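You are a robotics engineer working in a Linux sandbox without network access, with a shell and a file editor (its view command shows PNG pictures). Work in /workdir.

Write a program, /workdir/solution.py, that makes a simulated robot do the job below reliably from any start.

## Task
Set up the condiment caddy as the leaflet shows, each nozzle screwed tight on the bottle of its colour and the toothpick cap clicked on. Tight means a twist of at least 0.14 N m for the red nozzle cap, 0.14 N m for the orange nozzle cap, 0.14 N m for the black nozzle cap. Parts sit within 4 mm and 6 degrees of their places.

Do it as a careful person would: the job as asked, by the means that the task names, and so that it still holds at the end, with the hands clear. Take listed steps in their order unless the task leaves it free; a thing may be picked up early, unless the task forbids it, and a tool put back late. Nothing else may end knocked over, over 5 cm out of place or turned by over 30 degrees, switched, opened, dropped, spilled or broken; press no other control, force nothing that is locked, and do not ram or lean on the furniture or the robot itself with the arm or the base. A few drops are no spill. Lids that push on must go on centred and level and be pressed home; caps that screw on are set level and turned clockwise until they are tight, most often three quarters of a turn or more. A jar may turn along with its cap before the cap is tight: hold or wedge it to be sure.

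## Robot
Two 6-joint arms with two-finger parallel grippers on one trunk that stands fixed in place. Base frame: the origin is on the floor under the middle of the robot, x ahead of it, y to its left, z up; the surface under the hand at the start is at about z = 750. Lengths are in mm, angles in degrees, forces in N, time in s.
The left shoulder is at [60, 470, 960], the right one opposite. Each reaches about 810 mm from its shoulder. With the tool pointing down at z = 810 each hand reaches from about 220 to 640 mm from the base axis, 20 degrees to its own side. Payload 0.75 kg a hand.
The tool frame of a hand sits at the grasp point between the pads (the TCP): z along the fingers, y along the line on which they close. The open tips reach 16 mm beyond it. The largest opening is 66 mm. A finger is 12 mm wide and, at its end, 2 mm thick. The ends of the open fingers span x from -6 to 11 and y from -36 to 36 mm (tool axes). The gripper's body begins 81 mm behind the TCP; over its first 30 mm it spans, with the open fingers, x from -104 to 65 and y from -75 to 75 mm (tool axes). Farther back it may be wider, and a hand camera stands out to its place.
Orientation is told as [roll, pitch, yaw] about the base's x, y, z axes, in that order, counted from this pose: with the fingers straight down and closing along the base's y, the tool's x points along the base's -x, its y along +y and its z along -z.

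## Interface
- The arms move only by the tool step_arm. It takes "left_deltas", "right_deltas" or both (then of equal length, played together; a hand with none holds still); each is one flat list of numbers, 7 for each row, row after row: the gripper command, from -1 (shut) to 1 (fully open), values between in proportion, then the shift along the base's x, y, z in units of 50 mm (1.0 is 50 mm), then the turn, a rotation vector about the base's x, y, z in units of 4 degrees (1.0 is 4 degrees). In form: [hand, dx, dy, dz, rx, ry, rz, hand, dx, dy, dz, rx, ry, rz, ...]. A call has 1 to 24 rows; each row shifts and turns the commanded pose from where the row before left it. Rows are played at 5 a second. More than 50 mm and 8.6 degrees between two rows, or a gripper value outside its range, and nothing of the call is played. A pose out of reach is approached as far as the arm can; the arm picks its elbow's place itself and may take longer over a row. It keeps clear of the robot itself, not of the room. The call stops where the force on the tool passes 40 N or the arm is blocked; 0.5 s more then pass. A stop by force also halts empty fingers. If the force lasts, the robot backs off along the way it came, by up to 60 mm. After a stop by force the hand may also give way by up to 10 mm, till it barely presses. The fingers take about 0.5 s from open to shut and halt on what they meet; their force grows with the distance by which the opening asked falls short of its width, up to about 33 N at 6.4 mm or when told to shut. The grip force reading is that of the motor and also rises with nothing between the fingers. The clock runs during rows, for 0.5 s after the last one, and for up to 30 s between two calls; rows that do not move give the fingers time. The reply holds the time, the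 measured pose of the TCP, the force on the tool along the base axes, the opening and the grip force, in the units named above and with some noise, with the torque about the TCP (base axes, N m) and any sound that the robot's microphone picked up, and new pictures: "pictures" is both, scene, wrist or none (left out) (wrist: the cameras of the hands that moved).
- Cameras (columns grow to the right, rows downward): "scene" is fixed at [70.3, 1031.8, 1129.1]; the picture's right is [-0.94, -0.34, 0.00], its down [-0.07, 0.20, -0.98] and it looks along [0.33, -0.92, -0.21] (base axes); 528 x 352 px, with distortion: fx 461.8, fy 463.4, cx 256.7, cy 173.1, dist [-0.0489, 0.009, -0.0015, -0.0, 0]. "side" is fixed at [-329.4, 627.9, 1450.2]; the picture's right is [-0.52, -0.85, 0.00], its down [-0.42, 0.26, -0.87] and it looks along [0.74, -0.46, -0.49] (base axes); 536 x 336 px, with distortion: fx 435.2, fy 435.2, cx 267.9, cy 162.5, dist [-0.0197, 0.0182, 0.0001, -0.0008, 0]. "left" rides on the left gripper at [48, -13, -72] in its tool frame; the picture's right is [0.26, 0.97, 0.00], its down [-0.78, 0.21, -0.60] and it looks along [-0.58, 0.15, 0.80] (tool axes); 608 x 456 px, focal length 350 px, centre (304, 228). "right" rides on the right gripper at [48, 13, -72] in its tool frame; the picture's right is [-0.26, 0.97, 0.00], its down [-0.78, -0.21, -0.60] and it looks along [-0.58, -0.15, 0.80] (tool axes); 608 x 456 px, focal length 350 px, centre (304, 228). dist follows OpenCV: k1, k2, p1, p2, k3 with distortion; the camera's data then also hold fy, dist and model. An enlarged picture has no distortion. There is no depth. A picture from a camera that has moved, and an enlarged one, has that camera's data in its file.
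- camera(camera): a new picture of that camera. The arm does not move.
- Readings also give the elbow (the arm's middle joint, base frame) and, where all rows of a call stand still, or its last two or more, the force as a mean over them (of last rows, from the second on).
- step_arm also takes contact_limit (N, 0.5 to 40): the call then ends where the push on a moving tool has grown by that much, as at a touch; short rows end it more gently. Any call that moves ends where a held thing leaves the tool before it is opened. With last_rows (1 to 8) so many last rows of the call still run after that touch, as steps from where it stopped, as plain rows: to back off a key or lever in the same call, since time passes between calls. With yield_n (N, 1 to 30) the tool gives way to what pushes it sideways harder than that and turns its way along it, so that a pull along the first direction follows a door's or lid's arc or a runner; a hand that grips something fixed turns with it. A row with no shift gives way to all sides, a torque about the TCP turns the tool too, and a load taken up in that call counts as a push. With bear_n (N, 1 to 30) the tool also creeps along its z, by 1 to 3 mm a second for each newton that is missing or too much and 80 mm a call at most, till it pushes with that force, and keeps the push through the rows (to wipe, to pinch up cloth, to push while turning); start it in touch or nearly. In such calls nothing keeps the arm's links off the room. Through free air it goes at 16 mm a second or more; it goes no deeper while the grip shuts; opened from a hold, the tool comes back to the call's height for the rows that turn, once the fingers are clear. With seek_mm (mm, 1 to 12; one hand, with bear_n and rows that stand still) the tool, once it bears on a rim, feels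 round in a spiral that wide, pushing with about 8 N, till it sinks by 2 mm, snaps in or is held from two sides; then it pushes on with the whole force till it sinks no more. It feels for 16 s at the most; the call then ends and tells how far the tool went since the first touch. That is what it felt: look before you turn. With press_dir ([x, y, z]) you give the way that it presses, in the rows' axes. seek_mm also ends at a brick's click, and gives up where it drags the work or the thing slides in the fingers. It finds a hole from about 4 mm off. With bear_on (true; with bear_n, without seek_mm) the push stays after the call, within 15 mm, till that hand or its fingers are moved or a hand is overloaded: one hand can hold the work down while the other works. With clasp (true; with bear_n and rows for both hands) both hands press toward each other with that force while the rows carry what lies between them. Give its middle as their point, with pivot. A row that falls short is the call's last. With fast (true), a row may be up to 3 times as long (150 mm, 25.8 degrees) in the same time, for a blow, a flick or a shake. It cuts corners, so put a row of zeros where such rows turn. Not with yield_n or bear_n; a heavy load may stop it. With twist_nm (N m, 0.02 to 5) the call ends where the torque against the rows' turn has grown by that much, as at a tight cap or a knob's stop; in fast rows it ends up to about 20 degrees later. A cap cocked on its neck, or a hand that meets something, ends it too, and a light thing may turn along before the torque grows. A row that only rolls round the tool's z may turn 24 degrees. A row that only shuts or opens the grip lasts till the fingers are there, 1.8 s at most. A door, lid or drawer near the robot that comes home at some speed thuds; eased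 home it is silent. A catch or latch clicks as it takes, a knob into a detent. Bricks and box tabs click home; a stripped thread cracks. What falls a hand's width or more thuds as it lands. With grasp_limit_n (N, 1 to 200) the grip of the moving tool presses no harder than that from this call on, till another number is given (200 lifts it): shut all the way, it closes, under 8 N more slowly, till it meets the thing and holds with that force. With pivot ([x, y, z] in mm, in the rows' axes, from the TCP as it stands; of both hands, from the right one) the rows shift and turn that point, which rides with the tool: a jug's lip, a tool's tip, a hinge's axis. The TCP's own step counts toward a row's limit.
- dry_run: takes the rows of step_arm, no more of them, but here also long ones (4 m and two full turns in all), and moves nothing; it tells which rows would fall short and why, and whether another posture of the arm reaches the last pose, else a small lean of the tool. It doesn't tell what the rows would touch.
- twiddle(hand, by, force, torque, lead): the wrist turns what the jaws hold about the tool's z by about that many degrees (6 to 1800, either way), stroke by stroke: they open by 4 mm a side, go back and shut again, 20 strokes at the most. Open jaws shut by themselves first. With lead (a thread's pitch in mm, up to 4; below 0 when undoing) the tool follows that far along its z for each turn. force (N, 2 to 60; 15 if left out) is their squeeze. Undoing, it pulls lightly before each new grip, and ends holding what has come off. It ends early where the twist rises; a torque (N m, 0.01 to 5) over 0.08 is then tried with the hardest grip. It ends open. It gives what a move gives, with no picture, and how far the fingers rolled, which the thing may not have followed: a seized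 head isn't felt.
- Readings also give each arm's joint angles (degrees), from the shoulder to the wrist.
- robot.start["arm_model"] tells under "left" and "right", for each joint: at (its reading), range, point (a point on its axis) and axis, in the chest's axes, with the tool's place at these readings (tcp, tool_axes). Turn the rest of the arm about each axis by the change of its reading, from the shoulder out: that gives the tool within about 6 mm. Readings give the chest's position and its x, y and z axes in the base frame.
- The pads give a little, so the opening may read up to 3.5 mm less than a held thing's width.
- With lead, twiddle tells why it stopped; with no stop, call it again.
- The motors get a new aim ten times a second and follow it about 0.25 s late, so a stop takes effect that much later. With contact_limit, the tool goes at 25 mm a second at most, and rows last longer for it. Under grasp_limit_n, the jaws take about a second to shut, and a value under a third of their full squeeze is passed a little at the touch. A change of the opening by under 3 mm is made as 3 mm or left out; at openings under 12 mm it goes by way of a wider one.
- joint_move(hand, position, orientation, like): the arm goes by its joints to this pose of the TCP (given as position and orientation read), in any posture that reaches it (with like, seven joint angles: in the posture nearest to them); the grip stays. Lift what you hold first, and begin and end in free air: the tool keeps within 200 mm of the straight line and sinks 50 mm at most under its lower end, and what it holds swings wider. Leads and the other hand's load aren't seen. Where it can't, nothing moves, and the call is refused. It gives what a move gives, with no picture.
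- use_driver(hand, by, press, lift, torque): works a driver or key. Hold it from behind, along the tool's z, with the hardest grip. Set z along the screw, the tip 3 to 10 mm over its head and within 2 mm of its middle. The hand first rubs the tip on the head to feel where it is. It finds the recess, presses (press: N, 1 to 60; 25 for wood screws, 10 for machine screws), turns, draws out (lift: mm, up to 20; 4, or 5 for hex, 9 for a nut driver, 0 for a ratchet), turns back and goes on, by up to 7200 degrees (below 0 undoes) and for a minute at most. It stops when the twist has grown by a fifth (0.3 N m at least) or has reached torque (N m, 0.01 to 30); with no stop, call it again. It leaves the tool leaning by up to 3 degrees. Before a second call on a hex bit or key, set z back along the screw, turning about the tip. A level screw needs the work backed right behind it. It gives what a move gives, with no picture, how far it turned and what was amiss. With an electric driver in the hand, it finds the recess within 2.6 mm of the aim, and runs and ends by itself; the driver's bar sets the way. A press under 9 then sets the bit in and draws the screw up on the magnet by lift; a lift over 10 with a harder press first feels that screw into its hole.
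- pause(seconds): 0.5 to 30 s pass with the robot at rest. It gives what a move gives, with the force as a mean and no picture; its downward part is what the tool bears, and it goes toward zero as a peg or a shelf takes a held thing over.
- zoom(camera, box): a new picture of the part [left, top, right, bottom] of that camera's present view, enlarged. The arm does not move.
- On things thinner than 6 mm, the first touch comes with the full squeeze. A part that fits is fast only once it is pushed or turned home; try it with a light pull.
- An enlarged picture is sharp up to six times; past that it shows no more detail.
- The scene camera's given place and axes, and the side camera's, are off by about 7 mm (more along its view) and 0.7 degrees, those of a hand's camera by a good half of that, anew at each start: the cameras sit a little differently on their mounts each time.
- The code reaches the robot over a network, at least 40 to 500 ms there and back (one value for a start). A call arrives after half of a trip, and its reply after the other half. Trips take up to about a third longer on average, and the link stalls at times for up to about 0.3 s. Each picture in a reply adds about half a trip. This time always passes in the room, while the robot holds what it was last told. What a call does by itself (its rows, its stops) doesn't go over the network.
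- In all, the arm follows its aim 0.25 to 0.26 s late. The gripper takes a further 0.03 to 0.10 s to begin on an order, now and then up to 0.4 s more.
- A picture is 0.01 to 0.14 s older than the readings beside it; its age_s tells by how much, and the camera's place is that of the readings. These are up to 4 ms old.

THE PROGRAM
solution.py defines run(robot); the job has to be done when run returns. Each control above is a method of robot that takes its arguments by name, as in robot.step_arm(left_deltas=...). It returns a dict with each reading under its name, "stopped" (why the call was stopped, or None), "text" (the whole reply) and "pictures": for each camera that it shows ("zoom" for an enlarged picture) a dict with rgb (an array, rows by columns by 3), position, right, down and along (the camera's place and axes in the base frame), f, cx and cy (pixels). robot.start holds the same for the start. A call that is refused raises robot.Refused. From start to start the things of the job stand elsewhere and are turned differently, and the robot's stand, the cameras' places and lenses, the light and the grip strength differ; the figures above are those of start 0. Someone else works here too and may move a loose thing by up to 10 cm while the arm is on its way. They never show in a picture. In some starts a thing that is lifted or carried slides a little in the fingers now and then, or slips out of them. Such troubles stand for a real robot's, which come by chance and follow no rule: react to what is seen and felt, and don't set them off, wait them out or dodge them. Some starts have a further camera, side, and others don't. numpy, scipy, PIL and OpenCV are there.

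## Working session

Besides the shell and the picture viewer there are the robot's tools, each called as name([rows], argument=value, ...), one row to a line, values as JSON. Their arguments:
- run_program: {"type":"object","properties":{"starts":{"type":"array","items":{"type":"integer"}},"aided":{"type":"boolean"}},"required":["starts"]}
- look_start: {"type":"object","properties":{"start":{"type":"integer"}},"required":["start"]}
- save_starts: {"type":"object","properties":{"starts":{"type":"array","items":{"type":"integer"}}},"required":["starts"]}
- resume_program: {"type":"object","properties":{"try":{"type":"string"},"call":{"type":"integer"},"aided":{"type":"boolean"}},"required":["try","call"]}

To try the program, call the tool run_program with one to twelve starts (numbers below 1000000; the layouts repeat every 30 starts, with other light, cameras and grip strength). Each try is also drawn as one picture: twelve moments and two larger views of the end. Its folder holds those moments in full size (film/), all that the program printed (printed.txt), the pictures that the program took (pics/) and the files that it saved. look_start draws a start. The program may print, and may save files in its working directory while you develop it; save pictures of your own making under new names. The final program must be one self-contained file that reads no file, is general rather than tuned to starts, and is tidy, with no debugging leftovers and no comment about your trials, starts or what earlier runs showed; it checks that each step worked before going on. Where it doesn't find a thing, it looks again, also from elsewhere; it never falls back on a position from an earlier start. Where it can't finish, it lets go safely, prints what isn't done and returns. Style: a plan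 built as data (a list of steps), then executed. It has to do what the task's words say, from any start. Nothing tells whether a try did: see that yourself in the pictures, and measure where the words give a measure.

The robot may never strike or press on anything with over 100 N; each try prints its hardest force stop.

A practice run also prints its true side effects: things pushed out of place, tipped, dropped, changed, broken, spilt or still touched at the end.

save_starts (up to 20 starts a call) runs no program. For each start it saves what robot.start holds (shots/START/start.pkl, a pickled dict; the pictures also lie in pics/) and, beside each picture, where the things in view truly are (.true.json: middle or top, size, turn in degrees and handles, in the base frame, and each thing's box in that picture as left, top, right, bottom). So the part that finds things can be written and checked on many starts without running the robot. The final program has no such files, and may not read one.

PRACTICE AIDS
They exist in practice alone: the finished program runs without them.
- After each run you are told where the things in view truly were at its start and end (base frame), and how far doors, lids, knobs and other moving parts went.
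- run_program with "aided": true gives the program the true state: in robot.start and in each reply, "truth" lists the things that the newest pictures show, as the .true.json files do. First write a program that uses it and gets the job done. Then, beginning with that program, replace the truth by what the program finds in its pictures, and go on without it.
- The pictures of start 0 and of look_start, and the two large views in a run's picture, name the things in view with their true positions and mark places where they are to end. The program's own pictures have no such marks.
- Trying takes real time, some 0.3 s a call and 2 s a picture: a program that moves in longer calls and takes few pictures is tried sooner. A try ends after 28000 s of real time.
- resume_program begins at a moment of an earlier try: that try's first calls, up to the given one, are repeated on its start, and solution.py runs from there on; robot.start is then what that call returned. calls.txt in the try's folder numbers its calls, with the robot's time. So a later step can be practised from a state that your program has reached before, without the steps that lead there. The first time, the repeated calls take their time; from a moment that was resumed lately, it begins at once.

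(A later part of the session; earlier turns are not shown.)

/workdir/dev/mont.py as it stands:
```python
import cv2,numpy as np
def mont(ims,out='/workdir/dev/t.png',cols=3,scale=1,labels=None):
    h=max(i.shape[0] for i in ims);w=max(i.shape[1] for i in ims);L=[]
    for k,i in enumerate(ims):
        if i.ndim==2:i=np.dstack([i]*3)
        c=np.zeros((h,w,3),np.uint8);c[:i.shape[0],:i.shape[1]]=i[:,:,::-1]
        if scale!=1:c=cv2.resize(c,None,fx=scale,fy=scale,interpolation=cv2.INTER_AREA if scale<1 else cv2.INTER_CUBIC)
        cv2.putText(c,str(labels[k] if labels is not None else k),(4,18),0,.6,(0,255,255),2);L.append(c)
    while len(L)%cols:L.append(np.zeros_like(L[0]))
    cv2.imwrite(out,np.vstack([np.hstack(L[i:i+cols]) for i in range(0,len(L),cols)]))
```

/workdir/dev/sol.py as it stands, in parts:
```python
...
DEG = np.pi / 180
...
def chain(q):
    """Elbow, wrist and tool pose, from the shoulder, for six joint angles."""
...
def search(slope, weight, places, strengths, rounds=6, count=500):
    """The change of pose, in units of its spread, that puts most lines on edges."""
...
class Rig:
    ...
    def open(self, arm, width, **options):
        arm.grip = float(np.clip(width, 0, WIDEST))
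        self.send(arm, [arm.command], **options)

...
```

```bash
cd /workdir; for f in $(grep -l "left the tool" runs/0{19,2*,3*}_start*/log.txt); do echo "== $f"; grep -B4 -A4 "left the tool" $f | grep -E "shut|left the tool|ONWARD|LOCATE|held|lined|settled|recogn" | cut -c1-130; done 2>/dev/null | head -70; echo; grep -hE "held .* (True|False) .* d \[" runs/0{25,26,32}_start*/log.txt | python3 -c "
import sys,re
for l in sys.stdin:
    m=re.search(r'd \[(.*?)\] \[(.*?)\]',l);d=[float(x) for x in m[1].split()];r=[float(x) for x in m[2].split()]
    if max(map(abs,d))>6 or max(map(abs,r))>9: print(l.strip()[:120])" | head -20
```

```text
== runs/021_start12/log.txt
  59   102  settled [-238.8  174.6  -10.5]
  65   112     !! stopped in row 6 (left hand): the held thing left the tool; the commanded pose is now the measured one ['stopped
== runs/021_start28/log.txt
  86   159  settled [-0.9  1.2 -0.5]
  87   160  shut chopsticks miss [-1.9  1.5 -1.9] F [-2.2, 6.1, 4.8] M [-0.12, -0.1, -0.03] op 26.9
  89   162  ONWARD chopsticks seat L tilt 90 z150 x0 op 44 at [ 448. -109.  760.] 3.5 0s
  90   166   !! stopped in row 5 (left hand): the held thing left the tool; the commanded pose is now the measured one ['stopped i
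  93   170  LOCATE chopsticks
 103   187   recognise chopsticks True [235. -84. 764.] true [234.0, -85.0, 763.0]
== runs/023_start13/log.txt
 254   384    !! stopped in row 17 (right hand): the held thing left the tool; the commanded pose is now the measured one ["right 
 273   408  settled [-0.6  0.2 12.3]
 275   414    !! stopped in row 16 (right hand): the held thing left the tool; the commanded pose is now the measured one ["right 
== runs/023_start28/log.txt
 148   273  settled [-1.  -0.2 -0.6]
 150   279    !! stopped in row 18 (right hand): the held thing left the tool; the commanded pose is now the measured one ["right 
 168   310    !! stopped in row 14 (right hand): the held thing left the tool; the commanded pose is now the measured one ["right 
== runs/024_start13/log.txt
  60    95  settled [0.1 0.6 0.2]
  61    96  shut red bottle miss [ 0.5  0.9 -0.9] F [-7.6, 4.1, 2.0] M [-0.23, -0.25, 0.05] op 45.1
  62    98    !! stopped in row 6 (left hand): the held thing left the tool; the commanded pose is now the measured one []
  66   104  LOCATE red bottle
== runs/024_start7/log.txt
  34    78  settled [0.2 0.2 1.3]
  35    79  shut chopsticks miss [ 0.3 -0.3  0.2] F [-4.3, -3.4, 5.2] M [0.24, -0.04, -0.06] op 30.2
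  37    81  ONWARD chopsticks seat R tilt 80 z125 x0 op 44 at [ 628. -122.  761.] 2.3 0s
  38    83    !! stopped in row 3 (right hand): the held thing left the tool; the commanded pose is now the measured one []
  42    88  LOCATE chopsticks
== runs/032_start29/log.txt
  79   194  settled [-1.2  0.3 -0.1]
  80   196  shut pot miss [-1.4  0.  -0.1] F [-3.9, -1.1, 4.8] M [0.09, -0.35, -0.01] op 53.1
  81   199    !! stopped in row 6 (right hand): the held thing left the tool; the commanded pose is now the measured one []
  85   204  LOCATE pot
== runs/032_start3/log.txt
 624  1050  settled [-1.6 -0.3 -0.9]
 625  1051  shut handle miss [-0.9 -0.5 -0.8] F [-14.5, 13.0, 1.8] M [-0.03, 0.05, -0.02] op 11.5
 627  1053  v167 held handle True 0.75/141 False d [-0.1 -0.2 -0.3] [-0.3  0.1 -0.2] err [0.7 0.1 0.1] op 11.5
 627  1053  ONWARD handle seat L tilt 50 z101 x45 w12 op 21 at [526. -99. 758.] lean 0 1.8 0s
 629  1064    !! stopped in row 8 (left hand): the held thing left the tool; the commanded pose is now the measured one []
 631  1066  LOCATE handle

91   202   v040 held tissue box True 0.53/74 0.82 d [-1.   2.5 -8.6] [3.8 0.1 1.5] err [-0.8  1.9 -0.7] op 22.3
537   957   v151,152 held handle True 0.64/317 False d [-6.4 -0.3 -4.9] [ 0.1  8.3 -0.2] err [-0.3 -0.3 -0.2] op 11.7
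667  1073  v179 held handle True 0.83/130 False d [-0.1  7.7 -5.7] [ 8.1 -0.2 -0.4] err [-0.3 -0.7  1. ] op 11.5
241   450   v081 held black bottle True 0.42/113 0.69 d [ 0.2 -0.7 -9.6] [-1.8 -0.2 -0.2] err [ 0.6  0.4 -2.4] op 45.4
199   356   v071 held jar True 0.48/48 0.58 d [ 0.8  0.1 19.3] [-1.6  4.8 -0.1] err [ 0.5  0.3 19.6] op 30.5
203   364   v072,073 held jar True 0.33/159 0.58 d [  0.5  -0.2 -18.7] [ 1.9 -5.5 -0.1] err [-0.1  0.4  0.9] op 30.5
637  1033  v182 held card True 0.51/80 0.79 d [-4.5 15.6  5.9] [25.6  9.1  3.3] err [-4.3 15.3  6.7] op 2.6
639  1038  v183 held card True 0.28/63 0.80 d [ -1.6 -18.1   5.5] [-37.   -3.1  -0.5] err [-2.2 -4.  14.1] op 2.6
653  1058  v187 held card True 0.43/72 0.71 d [  1.1   0.5 -10.5] [ 9.7 -0.5  0.7] err [-0.7 -2.7  3.6] op 2.6
690  1221  v191 held chopsticks True 0.53/104 0.54 d [  1.9   0.  -10.9] [ 8.5 -2.4 -0. ] err [1.5 0.5 0.3] op 26.7
```

```bash
cd /workdir; grep -l "v071 held jar True 0.48" runs/032*/log.txt; grep -l "v182 held card True 0.51" runs/032*/log.txt; cat dev/v.py; s=$(grep -l "v182 held card True 0.51" runs/032*/log.txt); awk '$1>=630 && $1<=662' $s | cut -c1-160
```

```text
runs/032_start3/log.txt
runs/032_start6/log.txt
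import sys,cv2,numpy as np
sys.path.insert(0,'/workdir/dev')
from mont import mont
run=sys.argv[1];ks=sys.argv[2:]
ims=[cv2.resize(cv2.imread(f'/workdir/runs/{run}/v{int(k):03d}.jpg'),(608,456))[:,:,::-1] for k in ks]
mont(ims,cols=2 if len(ks)<=4 else 3,scale=1 if len(ks)<=4 else .8,labels=ks)
 631  1026  v180 card 0.69/64 d [-3.1 -0.4  0.3] [-0.2  0.6 -0.8] err [-0.4  0.6  0.3]
 633  1028  v181 card 0.65/95 d [-0.2 -0.3  0.8] [-0.  0.  0.] err [-0.6  0.2  0.8]
 634  1030  settled [ 0.2 -0.4 -0.5]
 635  1031  shut card miss [ 2.2 -0.7 -0. ] F [-14.0, 5.5, 2.4] M [-0.1, -0.14, 0.21] op 2.6
 637  1033  v182 held card True 0.51/80 0.79 d [-4.5 15.6  5.9] [25.6  9.1  3.3] err [-4.3 15.3  6.7] op 2.6
 637  1033  ONWARD card hands R tilt 0 z57 x18 w4 op 24 at [330.  31. 982.] lean 33 0.6 0s
 639  1038  v183 held card True 0.28/63 0.80 d [ -1.6 -18.1   5.5] [-37.   -3.1  -0.5] err [-2.2 -4.  14.1] op 2.6
 639  1038   RECOVER the right hand has no room False
 640  1040  ONWARD card hands R tilt 40 z57 x18 w4 op 24 at [332.  -5. 973.] lean 5 0.6 0s
 642  1042  v184 held card True 0.59/62 False d [ 1.7 -0.6  0.1] [ 0.1 -0.3 -5. ] err [-0.5 -3.9 14.9] op 2.6
 644  1046  v185 card 0.56/62 d [ 0.1 -0.7 -0.2] [0.2 0.7 0.3] err [ 0.3 -4.4 13.8]
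 646  1049  v186 card 0.43/80 d [ 1.3  0.  -0.3] [0.3 1.2 1. ] err [ 1.3 -4.4 13.8]
 647  1050  settled [-0.7  0.3  0.9]
 648  1051  shut card miss [-1.4  1.9  1.5] F [-2.5, -2.6, 2.2] M [-0.3, 0.03, 0.04] op 2.6
 648  1051  let go miss [1.4 0.3 1. ] F [5.3, -7.5, -0.5] M [0.1, -0.02, 0.03] op 2.6
 653  1058  v187 held card True 0.43/72 0.71 d [  1.1   0.5 -10.5] [ 9.7 -0.5  0.7] err [-0.7 -2.7  3.6] op 2.6
 653  1058  ONWARD card seat R tilt 30 z57 x18 w4 op 18 at [ 461. -237.  854.] lean 0 0.5 0s
 657  1074  watch [-101.  315.  181.] 0.2s
 659  1074   v188,189 held card True 0.72/199 False d [ 2.6  0.6 -3.8] [-0.   0.6 -0.5] err [0.  0.4 0.4] op 2.6
 659  1074   v188,189 handle 0.54/335 d [0.1 0.4 0.2] [-0.  -0.   0.2] err [-0.1  0.2  0.2]
 659  1074  lined [ 3.3 24.2  1.4] true off seat [ 3.6 -1.1 24. ] tilt 1.0 yaw -1.0
```

```bash
cd /workdir/dev; python3 v.py 032_start6 181 182 183 184
```

```text
(no output)
```

View /workdir/dev/t.png

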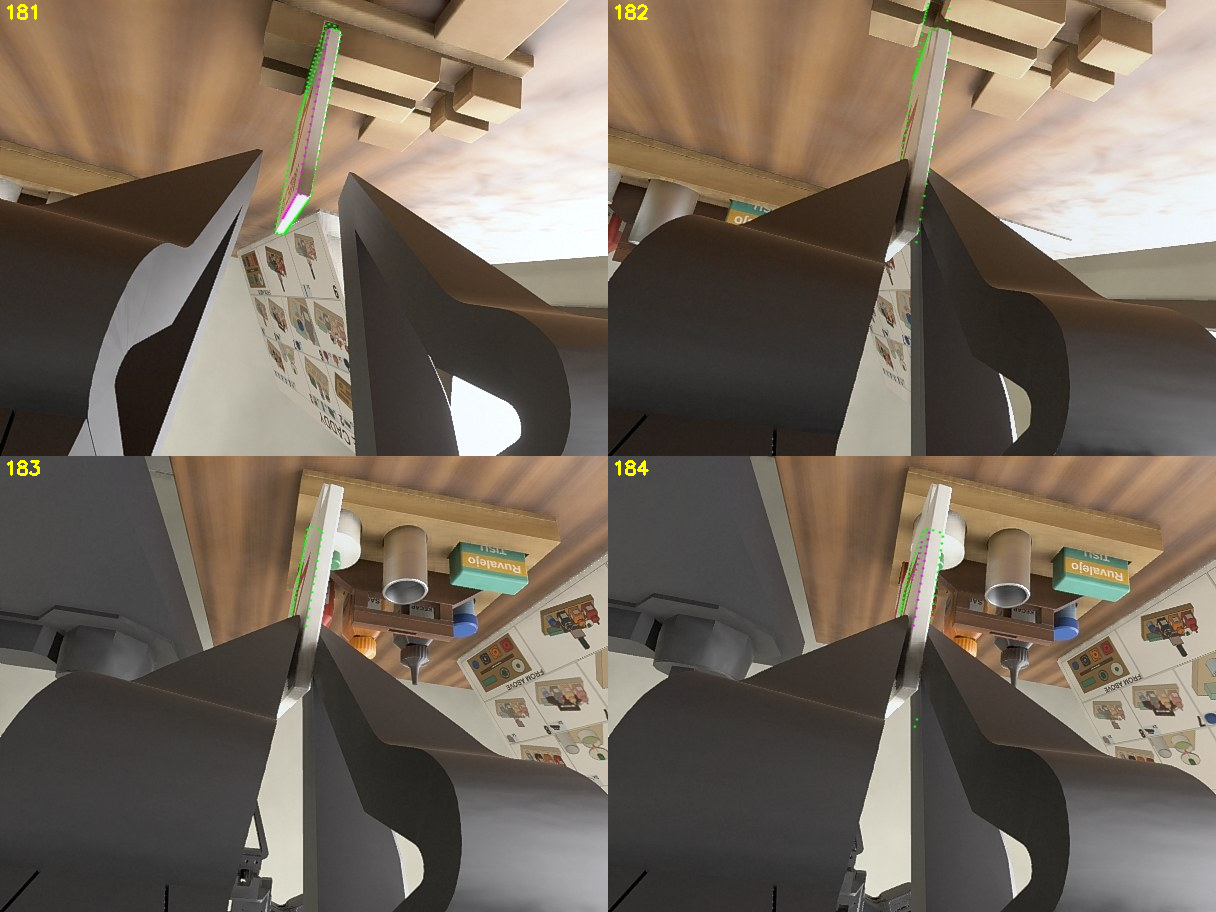

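```bash
cd /workdir/dev; export OMP_NUM_THREADS=1; cat > t1.py <<'E'
from exp import *
raw=pickle.load(open('/workdir/runs/032_start3/raw.pkl','rb'))
sh=np.array([60,470,960])
for r in raw:
    if r['n'] in(628,629,646):
        print(r['n'],r['stop'])
        for q in r['cmd'][::3]:
            e,w,T=chain(q);print('  ',(q/DEG).round(),'tcp',(T[:3,3]+sh).round(),'wrist',(w+sh).round())
E
python3 t1.py; grep -h "robot's body" ../runs/0*/log.txt | wc -l;  grep -h "robot's body\|would meet" ../runs/0*/calls.txt | head -3 | cut -c1-300
```

```text
646 out of reach
   [-93. -17. 105.   7. 110.  43.] tcp [  70.  263. 1089.] wrist [  44.  204. 1278.]
   [-81. -17. 107.   7. 109.  31.] tcp [ 113.  270. 1074.] wrist [ 102.  202. 1261.]
   [-69. -16. 110.   6. 107.  18.] tcp [ 153.  288. 1059.] wrist [ 159.  215. 1245.]
   [-57. -15. 112.   6. 105.   6.] tcp [ 188.  314. 1045.] wrist [ 212.  240. 1229.]
   [-44. -15. 115.   6. 103.  -6.] tcp [ 215.  347. 1030.] wrist [ 259.  277. 1212.]
   [-32. -14. 117.   6. 102. -19.] tcp [ 234.  385. 1016.] wrist [ 296.  324. 1196.]
   [-19. -13. 120.   5. 100. -31.] tcp [ 243.  425. 1002.] wrist [ 321.  378. 1180.]
   [ -7. -13. 122.   5.  98. -44.] tcp [242. 465. 989.] wrist [ 333.  437. 1164.]
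   [  5. -12. 125.   5.  97. -56.] tcp [232. 503. 975.] wrist [ 331.  496. 1149.]
   [ 18. -11. 127.   5.  95. -69.] tcp [214. 536. 963.] wrist [ 316.  553. 1133.]
   [ 30. -11. 130.   4.  93. -81.] tcp [189. 563. 950.] wrist [ 288.  605. 1118.]
   [ 43. -10. 132.   4.  91. -94.] tcp [160. 582. 938.] wrist [ 250.  648. 1104.]
   [  56.   -9.  135.    4.   89. -106.] tcp [128. 592. 927.] wrist [ 203.  680. 1090.]
   [  68.   -8.  138.    4.   87. -119.] tcp [ 96. 594. 916.] wrist [ 152.  700. 1076.]
   [  81.   -8.  140.    3.   86. -131.] tcp [ 67. 588. 906.] wrist [  98.  707. 1063.]
   [  94.   -7.  143.    3.   84. -144.] tcp [ 42. 574. 896.] wrist [  45.  701. 1051.]
   [  98.   -7.  144.    3.   83. -148.] tcp [ 35. 569. 893.] wrist [  29.  697. 1047.]
   [  98.   -7.  144.    3.   83. -148.] tcp [ 35. 569. 893.] wrist [  29.  697. 1047.]
3
```

```bash
cd /workdir; wc -l src/*.py; cat src/00_head.py src/10_geometry.py src/20_shapes.py
```

```text
    36 src/00_head.py
    79 src/10_geometry.py
   110 src/20_shapes.py
   192 src/25_parts.py
   181 src/30_arm.py
   216 src/40_edges.py
   164 src/45_find.py
   295 src/50_motion.py
   142 src/60_calibrate.py
   147 src/65_search.py
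   417 src/70_plan.py
   377 src/80_skills.py
   121 src/85_fasten.py
   144 src/90_job.py
  2621 total
"""Sets up the condiment caddy with two arms, guided by the hand cameras.

Lengths are in mm and angles in radians; a pose is a 4 x 4 matrix in the base frame.
"""
import contextlib
import copy
import functools
import itertools
import re
from dataclasses import dataclass, field

import cv2
import numpy as np
from scipy.optimize import least_squares
from scipy.spatial import ConvexHull
from scipy.spatial.distance import cdist
from scipy.spatial.transform import Rotation

DEG = np.pi / 180
TABLE = 750.0
UP = np.array([0.0, 0.0, 1.0])
RANDOM = np.random.default_rng(0)


class Trouble(Exception):
    """A step did not go as it should."""


class Lost(Trouble):
    """A thing is not where it was taken to be."""

    def __init__(self, thing):
        super().__init__(f"the {thing.name} is not where it should be")
        self.thing = thing


# ---------------------------------------------------------------- geometry

def rot(vector):
    return cv2.Rodrigues(np.asarray(vector, float))[0]


def rotvec(R):
    return Rotation.from_matrix(R).as_rotvec()


def rx(a):
    c, s = np.cos(a), np.sin(a)
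    return np.array([[1, 0, 0], [0, c, -s], [0, s, c]])


def ry(a):
    c, s = np.cos(a), np.sin(a)
    return np.array([[c, 0, s], [0, 1, 0], [-s, 0, c]])


def rz(a):
    c, s = np.cos(a), np.sin(a)
    return np.array([[c, -s, 0], [s, c, 0], [0, 0, 1]])


def pose(R=None, p=(0, 0, 0)):
    T = np.eye(4)
    if R is not None:
        T[:3, :3] = R
    T[:3, 3] = p
    return T


def inverse(T):
    return pose(T[:3, :3].T, -T[:3, :3].T @ T[:3, 3])


def apply(T, points):
    return np.asarray(points, float) @ T[:3, :3].T + T[:3, 3]


def shifted(T, shift):
    return pose(T[:3, :3], T[:3, 3] + shift)


def turned(T, R, about):
    return pose(R @ T[:3, :3], about + R @ (T[:3, 3] - about))


def norm(v):
    return np.linalg.norm(v, axis=-1)


def unit(v):
    return v / np.maximum(np.linalg.norm(v, axis=-1, keepdims=True), 1e-9)


def angle(a, b):
    return np.arccos(np.clip(unit(a) @ unit(b), -1, 1))


def wrap(a, period=2 * np.pi):
    return (a + period / 2) % period - period / 2


def heading(v):
    return np.arctan2(v[1], v[0])


def swing(a, b):
    """The shortest rotation that takes direction a to direction b."""
    return rot(unit(np.cross(a, b)) * angle(a, b))


def blend(A, B, t):
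    R = rot(t * rotvec(B[:3, :3] @ A[:3, :3].T)) @ A[:3, :3]
    return pose(R, A[:3, 3] + t * (B[:3, 3] - A[:3, 3]))


# ---------------------------------------------------------------- shapes

def ring(z, hx, hy=None, corner=None, x=0.0, y=0.0):
    """A level rectangle with rounded corners, or a circle if only hx is given."""
    if hy is None:
        a = np.arange(48) * 7.5 * DEG
        return np.c_[x + hx * np.cos(a), y + hx * np.sin(a), np.full(48, z)]
    points = []
    for quarter, (sx, sy) in enumerate([(1, 1), (-1, 1), (-1, -1), (1, -1)]):
        for a in (quarter + np.linspace(0, 1, 7 if corner else 1)) * np.pi / 2:
            points.append([x + sx * (hx - corner) + corner * np.cos(a),
                           y + sy * (hy - corner) + corner * np.sin(a), z])
    return np.array(points)


def lathe(*profile):
    return np.vstack([ring(z, radius) for z, radius in profile])


def hexagonal(radius, rounding, zs):
    """An upright hexagonal bar with rounded edges, two of them on the y axis."""
    return np.array([rz(k * 60 * DEG) @ (rz(a * DEG) @ [0, rounding, z] + [0, radius, 0])
                     for k, a, z in itertools.product(range(6), (-30, 0, 30), zs)])


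def box(xs, ys, zs):
    return np.array(list(itertools.product(xs, ys, zs)), float)


def slab(outline, half):
    """An outline in x and z, made thick along y."""
    return np.array([[x, y, z] for x, z in outline for y in (-half, half)], float)


def samples(a, b, step):
    """Points along a segment, each with the piece of the segment that it stands for."""
    n = max(1, int(round(norm(b - a) / step)))
    return a + (np.arange(n)[:, None] + 0.5) / n * (b - a), np.tile((b - a) / n, (n, 1))


def bounding_block(corners):
    """Middle, half sizes and corner radius of an upright rounded box around a solid."""
    low, high = corners.min(axis=0), corners.max(axis=0)
    middle, half = (low + high) / 2, (high - low) / 2
    diagonal = abs(corners - middle)[:, :2].sum(axis=1).max()
    return np.r_[middle, half, min((half[0] + half[1] - diagonal) / (2 - np.sqrt(2)), *half[:2])]


def slices(corners):
    """A solid in three layers if it narrows much toward its top, else whole."""
    levels = np.unique(corners[:, 2])
    knee, top = (corners[corners[:, 2] == z] for z in levels[-2:])
    if len(levels) < 3 or np.ptp(knee[:, 0]) - np.ptp(top[:, 0]) < 10:
        return [corners]
    waist = (knee[:, None] + top).reshape(-1, 3) / 2
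    return [corners[corners[:, 2] < levels[-1]], np.vstack([knee, waist]), np.vstack([waist, top])]


class Shape:
    """A union of convex solids, with the lines on it that a camera may see.

    marks are closed lines on the surface, each with the normal of the face that it lies on.
    """

    def __init__(self, solids, marks=(), step=2.5):
        self.solids, self.planes, lines = solids, [], []
        for corners in solids:
            hull = ConvexHull(corners)
            normals = hull.equations[:, :3]
            self.planes.append(np.unique(hull.equations.round(3), axis=0))
            for face, neighbours in enumerate(hull.neighbors):
                for k, other in enumerate(neighbours):
                    if face < other and normals[face] @ normals[other] < 0.9999:
                        a, b = corners[np.delete(hull.simplices[face], k)]
                        lines.append((a, b, normals[face], normals[other],
                                      normals[face] @ normals[other] < 0.6))
        for loop, normal in marks:
            for a, b in zip(loop, np.roll(loop, 1, axis=0)):
                lines.append((a, b, normal, normal, True))
        pieces = [samples(a, b, step) for a, b, *_ in lines]
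        counts = [len(points) for points, _ in pieces]
        self.points = np.vstack([points for points, _ in pieces])
        self.tangents = np.vstack([tangents for _, tangents in pieces])
        self.left, self.right, self.sharp = (
            np.repeat([line[k] for line in lines], counts, axis=0) for k in (2, 3, 4))
        self.corners = corners = np.vstack(solids)
        self.low, self.high = corners.min(axis=0), corners.max(axis=0)
        self.middle = (self.low + self.high) / 2
        self.radius = norm(corners - self.middle).max()
        cells = np.unique((self.points / 9).round(), axis=0, return_index=True)[1]
        self.skin = self.points[cells]
        self.blocks = np.array([bounding_block(part) for solid in solids for part in slices(solid)])

    def hides(self, points, eye, shrink):
        """Which points are hidden from the eye; all in the shape's own frame."""
        hidden = np.zeros(len(points), bool)
        rays = eye - points
        along = np.clip(((self.middle - points) * rays).sum(1) / (rays * rays).sum(1), 0, 1)
        near = np.flatnonzero(
            norm(points + along[:, None] * rays - self.middle) < self.radius + abs(shrink))
        for planes in self.planes if len(near) else ():
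            height = points[near] @ planes[:, :3].T + planes[:, 3] + shrink
            slope = rays[near] @ planes[:, :3].T
            crossing = -height / np.where(abs(slope) < 1e-9, 1e-9, slope)
            enter = np.where(slope < 0, crossing, 0).max(axis=1)
            leave = np.where(slope >= 0, crossing, 1).min(axis=1)
            hidden[near] |= np.maximum(enter, 0) < np.minimum(leave, 1)
        return hidden
```

```bash
cd /workdir; cat src/25_parts.py src/30_arm.py
```

```text
# ---------------------------------------------------------------- the things of the job

CADDY_TOP, CADDY_FLOOR = 34.0, 8.0
POCKETS = {
    "pot": (-92, 44, 28.15), "cup": (-16, 44, 23.2), "tissue box": (78, 44, 39.4, 13.4, 0),
    "red bottle": (-99, -44, 24.2, 24.2, 0), "orange bottle": (-33, -44, 24.2, 24.2, 0),
    "black bottle": (33, -44, 24.2, 24.2, 0), "jar": (99, -44, 17.2),
    "handle": (0, 0, 100, 6.65, 0)}
CADDY = Shape([box((-135, 135), (-80, 80), (0, CADDY_TOP))],
              [(ring(CADDY_TOP, *size, x=x, y=y), UP) for x, y, *size in POCKETS.values()])
POT = Shape([lathe((0, 24.5), (3, 27), (52, 27))], [(ring(52, 24.5), UP)])
LID = Shape([lathe((0, 21), (6, 21)), lathe((6, 27.5), (9, 27.5)),
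             lathe((13.5, 8), (25, 8), (26.2, 7))])
CUP = Shape([lathe((0, 19.5), (3, 22), (90, 22))], [(ring(90, 19.5), UP)])
TISSUE_BOX = Shape([np.vstack([ring(z, 38 - cut, 12 - cut, 3.2 - cut) for z, cut in
                               [(0, 3), (0.9, 0.9), (3, 0), (59.3, 0), (61.4, 0.9), (62.3, 3)]])])
BOTTLE = Shape([np.vstack([ring(0, 20.2, 20.2, 5.6), ring(3, 23, 23, 8.4), ring(90, 23, 23, 8.4),
                           ring(104, 13.3, 13.3, 5)]), lathe((104, 13), (120, 13))])
JAR = Shape([lathe((0, 14), (2, 16), (62, 16))])
JAR_CAP = Shape([lathe((0, 19), (13.5, 19), (15, 17.4))])
NOZZLE = Shape([lathe((0, 17.1), (14.6, 17.1), (20.4, 5.4)), lathe((20.4, 5.4), (44, 3))],
               [(ring(0, 15), -UP)])
HANDLE = Shape([slab([(-99, 0), (99, 0), (99, 40), (58, 68), (-58, 68), (-99, 40)], 6),
                box((42, 58), (-6, 6), (68, 90)), box((-58, -42), (-6, 6), (68, 90)),
                box((-58, 58), (-6, 6), (90, 110))], [(ring(110, 16.2, 2.7, 0), UP)])
CARD = Shape([box((-28, 28), (-2, 2), (14, 70)), box((-15, 15), (-2, 2), (0, 14))])
BUNDLE = Shape([hexagonal(11.9, 3, (0, 200)), hexagonal(12.4, 3, (110, 135))], step=5)
RACK = Shape([box((-71, 28), (-20, 20), (0, 8)), box((-14, 14), (-60, 60), (0, 8)),
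              *(box(xs, ys, (8, 20)) for xs in ((-71, -52.6), (-47.4, -6.7), (6.7, 28))
                for ys in ((-15, -3), (3, 15)))])
HANDLE_IN_RACK, CARD_IN_RACK = (pose(rz(-90 * DEG), (x, 0, 8)) for x in (0, -50))
LEAFLET = Shape([box((-212, 212), (0, 3), (0, 301))])
LEAFLET_STAND = Shape([box((-212, 212), (40, 200), (0, 60)), box((-212, 212), (110, 200), (0, 180))],
                      step=999)
LEAFLET_LEAN = rx(-30 * DEG)
DECK = Shape([box((-300, 180), (-600, 600), (773, 843))], step=999)
WALL = Shape([box((-300, 1000), (-100, 0), (0, 1600))], step=999)
NOT_YET_SEEN = [(Shape([box((190, 900), (-620, 520), (750, 880))], step=999), np.eye(4)),
                (Shape([box((-450, 450), (0, 200), (0, 330))], step=999),
                 pose(rz(-90 * DEG) @ LEAFLET_LEAN, (570, -200, TABLE)))]


@dataclass
class Grip:
    """A point of a thing where the fingers may close on it: along its y, turned by spin.

    bite: how far the fingertips may reach past the point
    """
    z: float
    width: float
    x: float = 0.0
    bite: float = 12.0
    spin: float = 0.0
    cost: float = 0.0


@dataclass(eq=False)
class Thing:
    """A thing, its own z pointing up as it stands in the finished caddy.

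    paint: for each of its colours, points at which it shows that colour
    period: the turn about z after which it looks the same (0 if it is round)
    rests: how it may be turned when found on the table; falls: how, after a fall
    base, seat: what it goes on or into, and its pose there
    depth: how far it is lowered from first meeting its base until it is seated
    sink: how much farther it goes when it is screwed or pressed home
    slack: how exactly it must be lined up with its seat
    topple: from how far off upright it falls onto its foot (None if it cannot stand)
    """
    name: str
    shape: Shape
    paint: dict
    period: float = 0.0
    rests: tuple = (np.eye(4),)
    falls: tuple = ()
    base: "Thing" = None
    seat: np.ndarray = None
    depth: float = 0.0
    sink: float = 0.0
    grips: tuple = ()
    slack: float = 2.0
    topple: float = 0.0
    pose: np.ndarray = None
    seated: bool = False
    on_base: np.ndarray = None
    last_seen: np.ndarray = None
    taken_from: np.ndarray = None
    confirmed: bool = False
    fastened: bool = False
    turned: float = 0.0

    @property
    def middle(self):
        return apply(self.pose, self.shape.middle)

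    @property
    def goal(self):
        return self.base.pose @ self.seat

    @property
    def bases(self):
        """What the thing goes on, from the caddy upward."""
        return [*self.base.bases, self.base] if self.base else []

    @property
    def due(self):
        """Whether what it goes on is in place."""
        return all(base.seated for base in self.bases[1:])

    @property
    def mouth(self):
        """Points around the rim of the thing's seat."""
        return apply(self.goal, ring(self.depth + 2, *(self.shape.high[:2] + 4), 0))

    def dots(self, count=30):
        """Some points all over the thing."""
        return apply(self.pose, self.shape.skin[::1 + len(self.shape.skin) // count])

    def variants(self, T):
        """The poses that look the same as this one."""
        step = self.period or 15 * DEG
        if not self.period and abs(T[2, 2]) < 0.8:
            T = T @ pose(rz(heading(-T[2, :2])))
        return [T @ pose(rz(k * step)) for k in range(round(2 * np.pi / step))]

    def nearest(self, T, like):
        """The pose that looks the same as T and is turned least from another."""
        R = T[:3, :3].T @ like[:3, :3]
        turn = np.arctan2(R[1, 0] - R[0, 1], R[0, 0] + R[1, 1])
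        return T @ pose(rz(turn - wrap(turn, self.period) if self.period else turn))


def catalogue():
    """The things of the job by name, the most striking first."""
    things = {}

    def add(name, shape, paint, grips=(), base="caddy", height=CADDY_FLOOR,
            depth=CADDY_TOP - CADDY_FLOOR, **more):
        x, y = POCKETS.get(name, (0, 0))[:2]
        things[name] = Thing(name, shape, paint, base=things[base] if grips else None,
                             seat=pose(p=(x, y, height)), depth=depth, grips=grips, **more)

    def across(z, width, x, bite=12.0):
        return [Grip(z, width, k * x, bite, cost=0.4 * abs(k)) for k in (0, -1, 1)]

    def core(half, *zs):
        return box((-half, half), (-half, half), zs)

    def laid(shape, R):
        low = (shape.corners @ R.T)[:, 2].min()
        return pose(R, np.r_[-(R @ shape.middle)[:2], -low])

    def tumbled(shape, *turns):
        return tuple(laid(shape, turn) for turn in turns)

    on_side, on_face, on_head = ry(90 * DEG), rx(90 * DEG), ry(180 * DEG)
    in_rack = dict(period=180 * DEG, rests=(pose(p=(0, 0, 8)),), slack=1.0, topple=None)
    by_neck = [Grip(114, 26, bite=7, spin=k * 15 * DEG, cost=3) for k in range(6)]
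    add("caddy", CADDY, {"beech": box((-129, -66, 0, 66, 129), (-75, -14, 75), [CADDY_TOP])},
        period=360 * DEG)
    add("leaflet", LEAFLET, {"paper": box(np.linspace(-200, 200, 7), [0], (8, 28, 110))},
        period=360 * DEG, rests=(pose(rz(-90 * DEG) @ LEAFLET_LEAN, (0, 0, 2)),))
    add("handle", HANDLE, {"brown": np.vstack([box((-90, -60, 0, 60, 90), [0], (22, 38)),
                                               box((-48, 0, 48), [0], (60, 100))])},
        across(101, 12, 45, 9), falls=tumbled(HANDLE, on_face), **in_rack)
    add("card", CARD, {"pale": box((-23, 0, 23), [0], (20, 42, 65))}, across(57, 4, 18, 8),
        "handle", 96, 14, falls=tumbled(CARD, on_face), **in_rack)
    add("rack", RACK, {"beech": box((-62, -36, -18, 18), (-9, 9), [20])}, period=360 * DEG, rests=(),
        falls=(np.eye(4),))
    for colour in ("red", "orange", "black"):
        add(colour + " bottle", BOTTLE, {colour: core(16, 72, 86)}, [Grip(78, 46), *by_neck],
            period=90 * DEG, falls=tumbled(BOTTLE, on_side))
    add("tissue box", TISSUE_BOX, {"teal": box((-31, 0, 31), (-7, 7), (8, 56))}, across(47, 24, 20),
        period=180 * DEG, falls=tumbled(TISSUE_BOX, on_face, on_side))
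    add("jar", JAR, {"sky": core(8, 8, 32, 56)}, [Grip(48, 32), Grip(15, 32, cost=3)],
        falls=tumbled(JAR, on_side))
    add("pot", POT, {"relish": core(5, 38), "pale": core(16, 14, 50)}, [Grip(42, 54)],
        falls=tumbled(POT, on_side))
    add("lid", LID, {"pale": ring(8, 21)[::6], "green": core(2, 20)}, [Grip(20, 16)], "pot", 46, 6)
    add("cup", CUP, {"grey": core(10, 90), "line": ring(90, 20.7)[::4]}, [Grip(73, 44)], falls=tumbled(CUP, on_side))
    add("jar cap", JAR_CAP, {"blue": core(9, 8)}, [Grip(9.5, 38)], "jar", 54.5, 7.5, sink=1, slack=1.2,
        falls=tumbled(JAR_CAP, on_head))
    add("chopsticks", BUNDLE, {"green": core(5, 8, 50, 95, 150, 192), "pale": core(3, 122)},
        [Grip(z, 30, bite=5.5, cost=abs(z - 125) / 100) for z in (125, 150, 178, 85)],
        "cup", 3, 87, rests=tumbled(BUNDLE, on_side), slack=2.0, topple=None)
    for colour in ("red", "orange", "black"):
        add(colour + " nozzle", NOZZLE, {colour: np.vstack([core(8, 4, 12), core(1, 28)])},
            [Grip(9.5, 34, bite=8)], colour + " bottle", 114, 6, sink=6, slack=1.2, topple=31 * DEG,
            rests=(laid(NOZZLE, ry(115.7 * DEG)), np.eye(4)))
    return things


# ---------------------------------------------------------------- the arms

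UPPER_ARM, FOREARM, HAND = np.array([59.55, 0.0, 300.0]), 300.0, 199.8
LONGEST = 594.0
TOOL_DOWN = np.diag([-1.0, 1.0, -1.0])
WRIST_TO_TOOL = np.array([[0, 0, 1.0], [0, 1, 0], [-1, 0, 0]])
JOINT_LOW = np.array([-110, -70, 25, -150, 16, -168]) * DEG
JOINT_HIGH = np.array([110, 68.5, 150, 150, 120, 168]) * DEG
JOINT_RESERVE = np.array([5, 1.2, 3, 10, 2.5, 4]) * DEG
JOINT_ENDS = np.array([[-174, -103, 14, -174, -104, -174.5], [174, 70.5, 177, 174, 125.5, 174.5]]) * DEG
STIFFNESS = np.array([300, 300, 300, 70, 70, 70]) * 1e3  # N mm per radian
FRICTION = np.array([0.1, 0.85, 0.38, 0.15, 0.2, 0.2]) * DEG
WEIGHTS = np.array([15.9, 1.5, 3.2, 270, 260])  # N at elbow, wrist and tool; N mm along its x and y
WIDEST = 66.0
PAD, TIP = 2.75, 16.0  # x of the pads' middle and z of their tips, in the tool's axes

FINGER_SECTIONS = np.array([  # z, x from, x to, y from, y to: in the tool's axes, when shut
    [16, -2, 7.5, 0, 2], [-33, -23, 18.5, 3.9, 27], [-48, -29, 28, 5, 28], [-70, -22, 20, 5.5, 28]])
FINGERS = [Shape([np.vstack([box(s[1:3], side * s[3:5], s[:1]) for s in FINGER_SECTIONS])], step=99)
           for side in (1, -1)]
PALM = Shape([box((-24, 22), (-79, 79), (-105, -61)), box((-116, 64), (-31, 31), (-144, -92)),
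              box((-40, 40), (-40, 40), (-240, -100))], step=999)


def finger_points():
    points = []
    for z in (16, 11, 5, -2, -10, -19, -28, -38, -48, -59):
        x0, x1, y0, y1 = (np.interp(-z, -FINGER_SECTIONS[:, 0], s) for s in FINGER_SECTIONS.T[1:])
        xs = np.linspace(min(x0, -3.3), max(x1, 8.8), 3 if z > -15 else 5)
        points.append(box(xs, (y0, y1), [z]))
    return np.vstack(points)


FINGER_POINTS = finger_points()
HAND_BALLS = np.vstack([np.c_[centres, np.full(len(centres), radius)] for centres, radius in [
    (box((-11, 9), np.linspace(-66, 66, 8), (-74, -92)), 13),
    (box((48,), (-13, 13), (-80,)), 15), (box((28, 48), (-10, 10), (-100,)), 16),
    (box((-102, -86, -70), (-17, 0, 17), (-106, -130)), 14), (box((-48,), (-12, 12), (-135,)), 18),
    (box((0,), (0,), (-130, -165, -200)), 44)]])
FINGERS_END = 2 * len(FINGER_POINTS)
LINK_SHARES = np.array([[1 - t, t] for t in np.arange(1, 7) / 6] + [[0, t] for t in (0.8, 0.6, 0.4)])


def hand_balls(T, opening):
    finger = FINGER_POINTS + [0, opening / 2, 0]
    return (apply(T, np.vstack([finger, finger * [1, -1, 1], HAND_BALLS[:, :3]])),
            np.r_[np.zeros(FINGERS_END), HAND_BALLS[:, 3]])


def chain(q):
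    """Elbow, wrist and tool pose, from the shoulder, for six joint angles."""
    upper = rz(q[0]) @ ry(q[1])
    fore = upper @ ry(q[2] - np.pi / 2)
    hand = fore @ rx(q[3]) @ ry(q[4]) @ rx(q[5])
    elbow = upper @ UPPER_ARM
    wrist = elbow + FOREARM * fore[:, 0]
    return elbow, wrist, pose(hand @ WRIST_TO_TOOL, wrist + HAND * hand[:, 0])


def unchain(T):
    """The joint angles that put the tool at a pose from the shoulder, or as near as they can."""
    wrist = T[:3, 3] - HAND * T[:3, 2]
    a, b, span = norm(UPPER_ARM), FOREARM, norm(wrist)
    rise = np.arcsin(wrist[2] / span)
    upper = rise + np.arccos(np.clip((a * a + span * span - b * b) / (2 * a * span), -1, 1))
    fore = rise - np.arccos(np.clip((b * b + span * span - a * a) / (2 * b * span), -1, 1))
    shoulder = np.arctan2(UPPER_ARM[2], UPPER_ARM[0]) - upper
    M = (rz(heading(wrist)) @ ry(-fore)).T @ T[:3, :3] @ WRIST_TO_TOOL.T
    return np.array([heading(wrist), shoulder, np.pi / 2 - fore - shoulder,
                     np.arctan2(M[1, 0], -M[2, 0]), np.arccos(np.clip(M[0, 0], -1, 1)),
                     np.arctan2(M[0, 1], M[0, 2])])


def camera_pose(picture):
    axes = np.array([picture["right"], picture["down"], picture["along"]]).T
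    return pose(Rotation.from_matrix(axes).as_matrix(), picture["position"])


class Arm:
    """One arm: its readings, and how its true pose differs from them.

    Joint angles are always as read; tool and camera poses are the true ones.
    """

    def __init__(self, name, start):
        self.name = name
        self.shoulder = np.add(start["chest position"], start["arm_model"][name]["point"][1])
        self.side = np.sign(self.shoulder[1])
        self.read(start)
        self.picture = start["pictures"][name]
        self.given_mount = inverse(self.reading) @ camera_pose(self.picture)
        self.set_errors(np.zeros(18))
        self.restart()
        self.gain = np.ones(3, np.float32)
        self.grip, self.straining = WIDEST, False
        self.load = self.hold = self.grasp = None

    def read(self, reply):
        roll, pitch, yaw = np.array(reply[self.name + "_orientation"]) * DEG
        self.reading = pose(rz(yaw) @ ry(pitch) @ rx(roll) @ TOOL_DOWN,
                            reply[self.name + "_position"])
        self.q = unchain(shifted(self.reading, -self.shoulder))
        self.opening = reply[self.name + "_opening"]

    def restart(self):
        """Takes the arm to be at rest where it was told to be, as it is after a stop."""
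        self.aim = self.q
        self.bias, self.sense, self.push = np.zeros((3, 6))
        self.command = self.command_for(self.q)

    def sag(self, q):
        """How far the arm's own weight turns its soft joints."""
        heights = np.array([[elbow[2], wrist[2], T[2, 3], T[2, 0], T[2, 1] * self.side]
                            for elbow, wrist, T in map(chain, q + 1e-4 * np.eye(7, 6))])
        return (heights[6] - heights[:6]) @ WEIGHTS / 1e-4 / STIFFNESS

    def command_for(self, q):
        """Takes a new aim; returns a command that makes up for the joints' sag and friction."""
        self.sense = np.clip(self.sense + (q - self.aim) / (0.1 * DEG), -1, 1)
        self.aim = q
        q = np.clip(q - self.sag(q) + self.bias + self.push + self.sense * FRICTION, *JOINT_ENDS)
        return shifted(chain(q)[2], self.shoulder)

    def bear(self, point, newtons):
        """Sets the soft joints' commands so that a point on the tool presses straight down."""
        heights = [apply(self.tool(self.aim + step), point)[2] for step in 1e-4 * np.eye(7, 6)]
        self.push = newtons * (heights[6] - heights[:6]) / 1e-4 / STIFFNESS

    def set_errors(self, errors):
        """Offsets of the joints, of the camera's mount and of the arm's foot."""
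        self.errors = errors
        self.mount = self.given_mount @ pose(rot(errors[9:12]), errors[6:9])
        self.foot = pose(rot(errors[15:18]), self.shoulder + errors[12:15])
        self.from_foot = inverse(self.foot)

    def tool(self, q=None):
        return self.foot @ chain((self.q if q is None else q) + self.errors[:6])[2]

    def joints(self, T, utmost=False):
        """Joint angles for a tool pose, or None if it is out of comfortable or utmost reach."""
        local, utmost = self.from_foot @ T, utmost or self.straining
        if norm(local[:3, 3] - HAND * local[:3, 2]) > LONGEST + 6 * utmost:
            return None
        q = unchain(local) - self.errors[:6]
        room = np.minimum(q - JOINT_LOW, JOINT_HIGH - q - np.maximum(self.errors[:6], 0))
        return q if (room + JOINT_RESERVE * utmost > 0).all() else None

    def shoulder_pace(self, q):
        """How far the shoulder may rise in a row: near full stretch, its lag reads as a large force."""
        slack = max(LONGEST + 8 - norm(chain(q)[1]), 6)
        return 0.066 * DEG * slack * (1 if self.load else 2.5)

    def joints_at(self, picture):
        tool = camera_pose(picture) @ inverse(self.given_mount)
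        return unchain(shifted(tool, -self.shoulder))

    def frame(self, points):
        """The part of the hand's picture that shows some points."""
        view = View(self.picture, self.tool() @ self.mount)
        pixels = view.project(points)[0]
        low, high = pixels.min(axis=0), pixels.max(axis=0)
        half = view.size / 2 * np.clip(((high - low + 40) / view.size).max(), 0.33, 1)
        middle = np.clip((low + high) / 2, half, view.size - half)
        return [int(x) for x in np.r_[middle - half, middle + half]]

    def balls(self, q, opening):
        """Centres and radii of balls that cover the arm, the fingers' first."""
        elbow, wrist, T = chain(q + self.errors[:6])
        centres, radii = hand_balls(T, opening)
        links = LINK_SHARES @ np.array([wrist, elbow])
        return apply(self.foot, np.vstack([centres, links])), np.r_[radii, np.full(len(links), 45)]

    def holds(self, width):
        """Whether the fingers stand as they do on a thing of this width."""
        return max(width - 5.5, 0.25) < self.opening < width + 4

    def fingers(self, T, opening):
        return [(shape, T @ pose(p=(0, side * opening / 2, 0)))
                for shape, side in zip(FINGERS, (1, -1))]
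```

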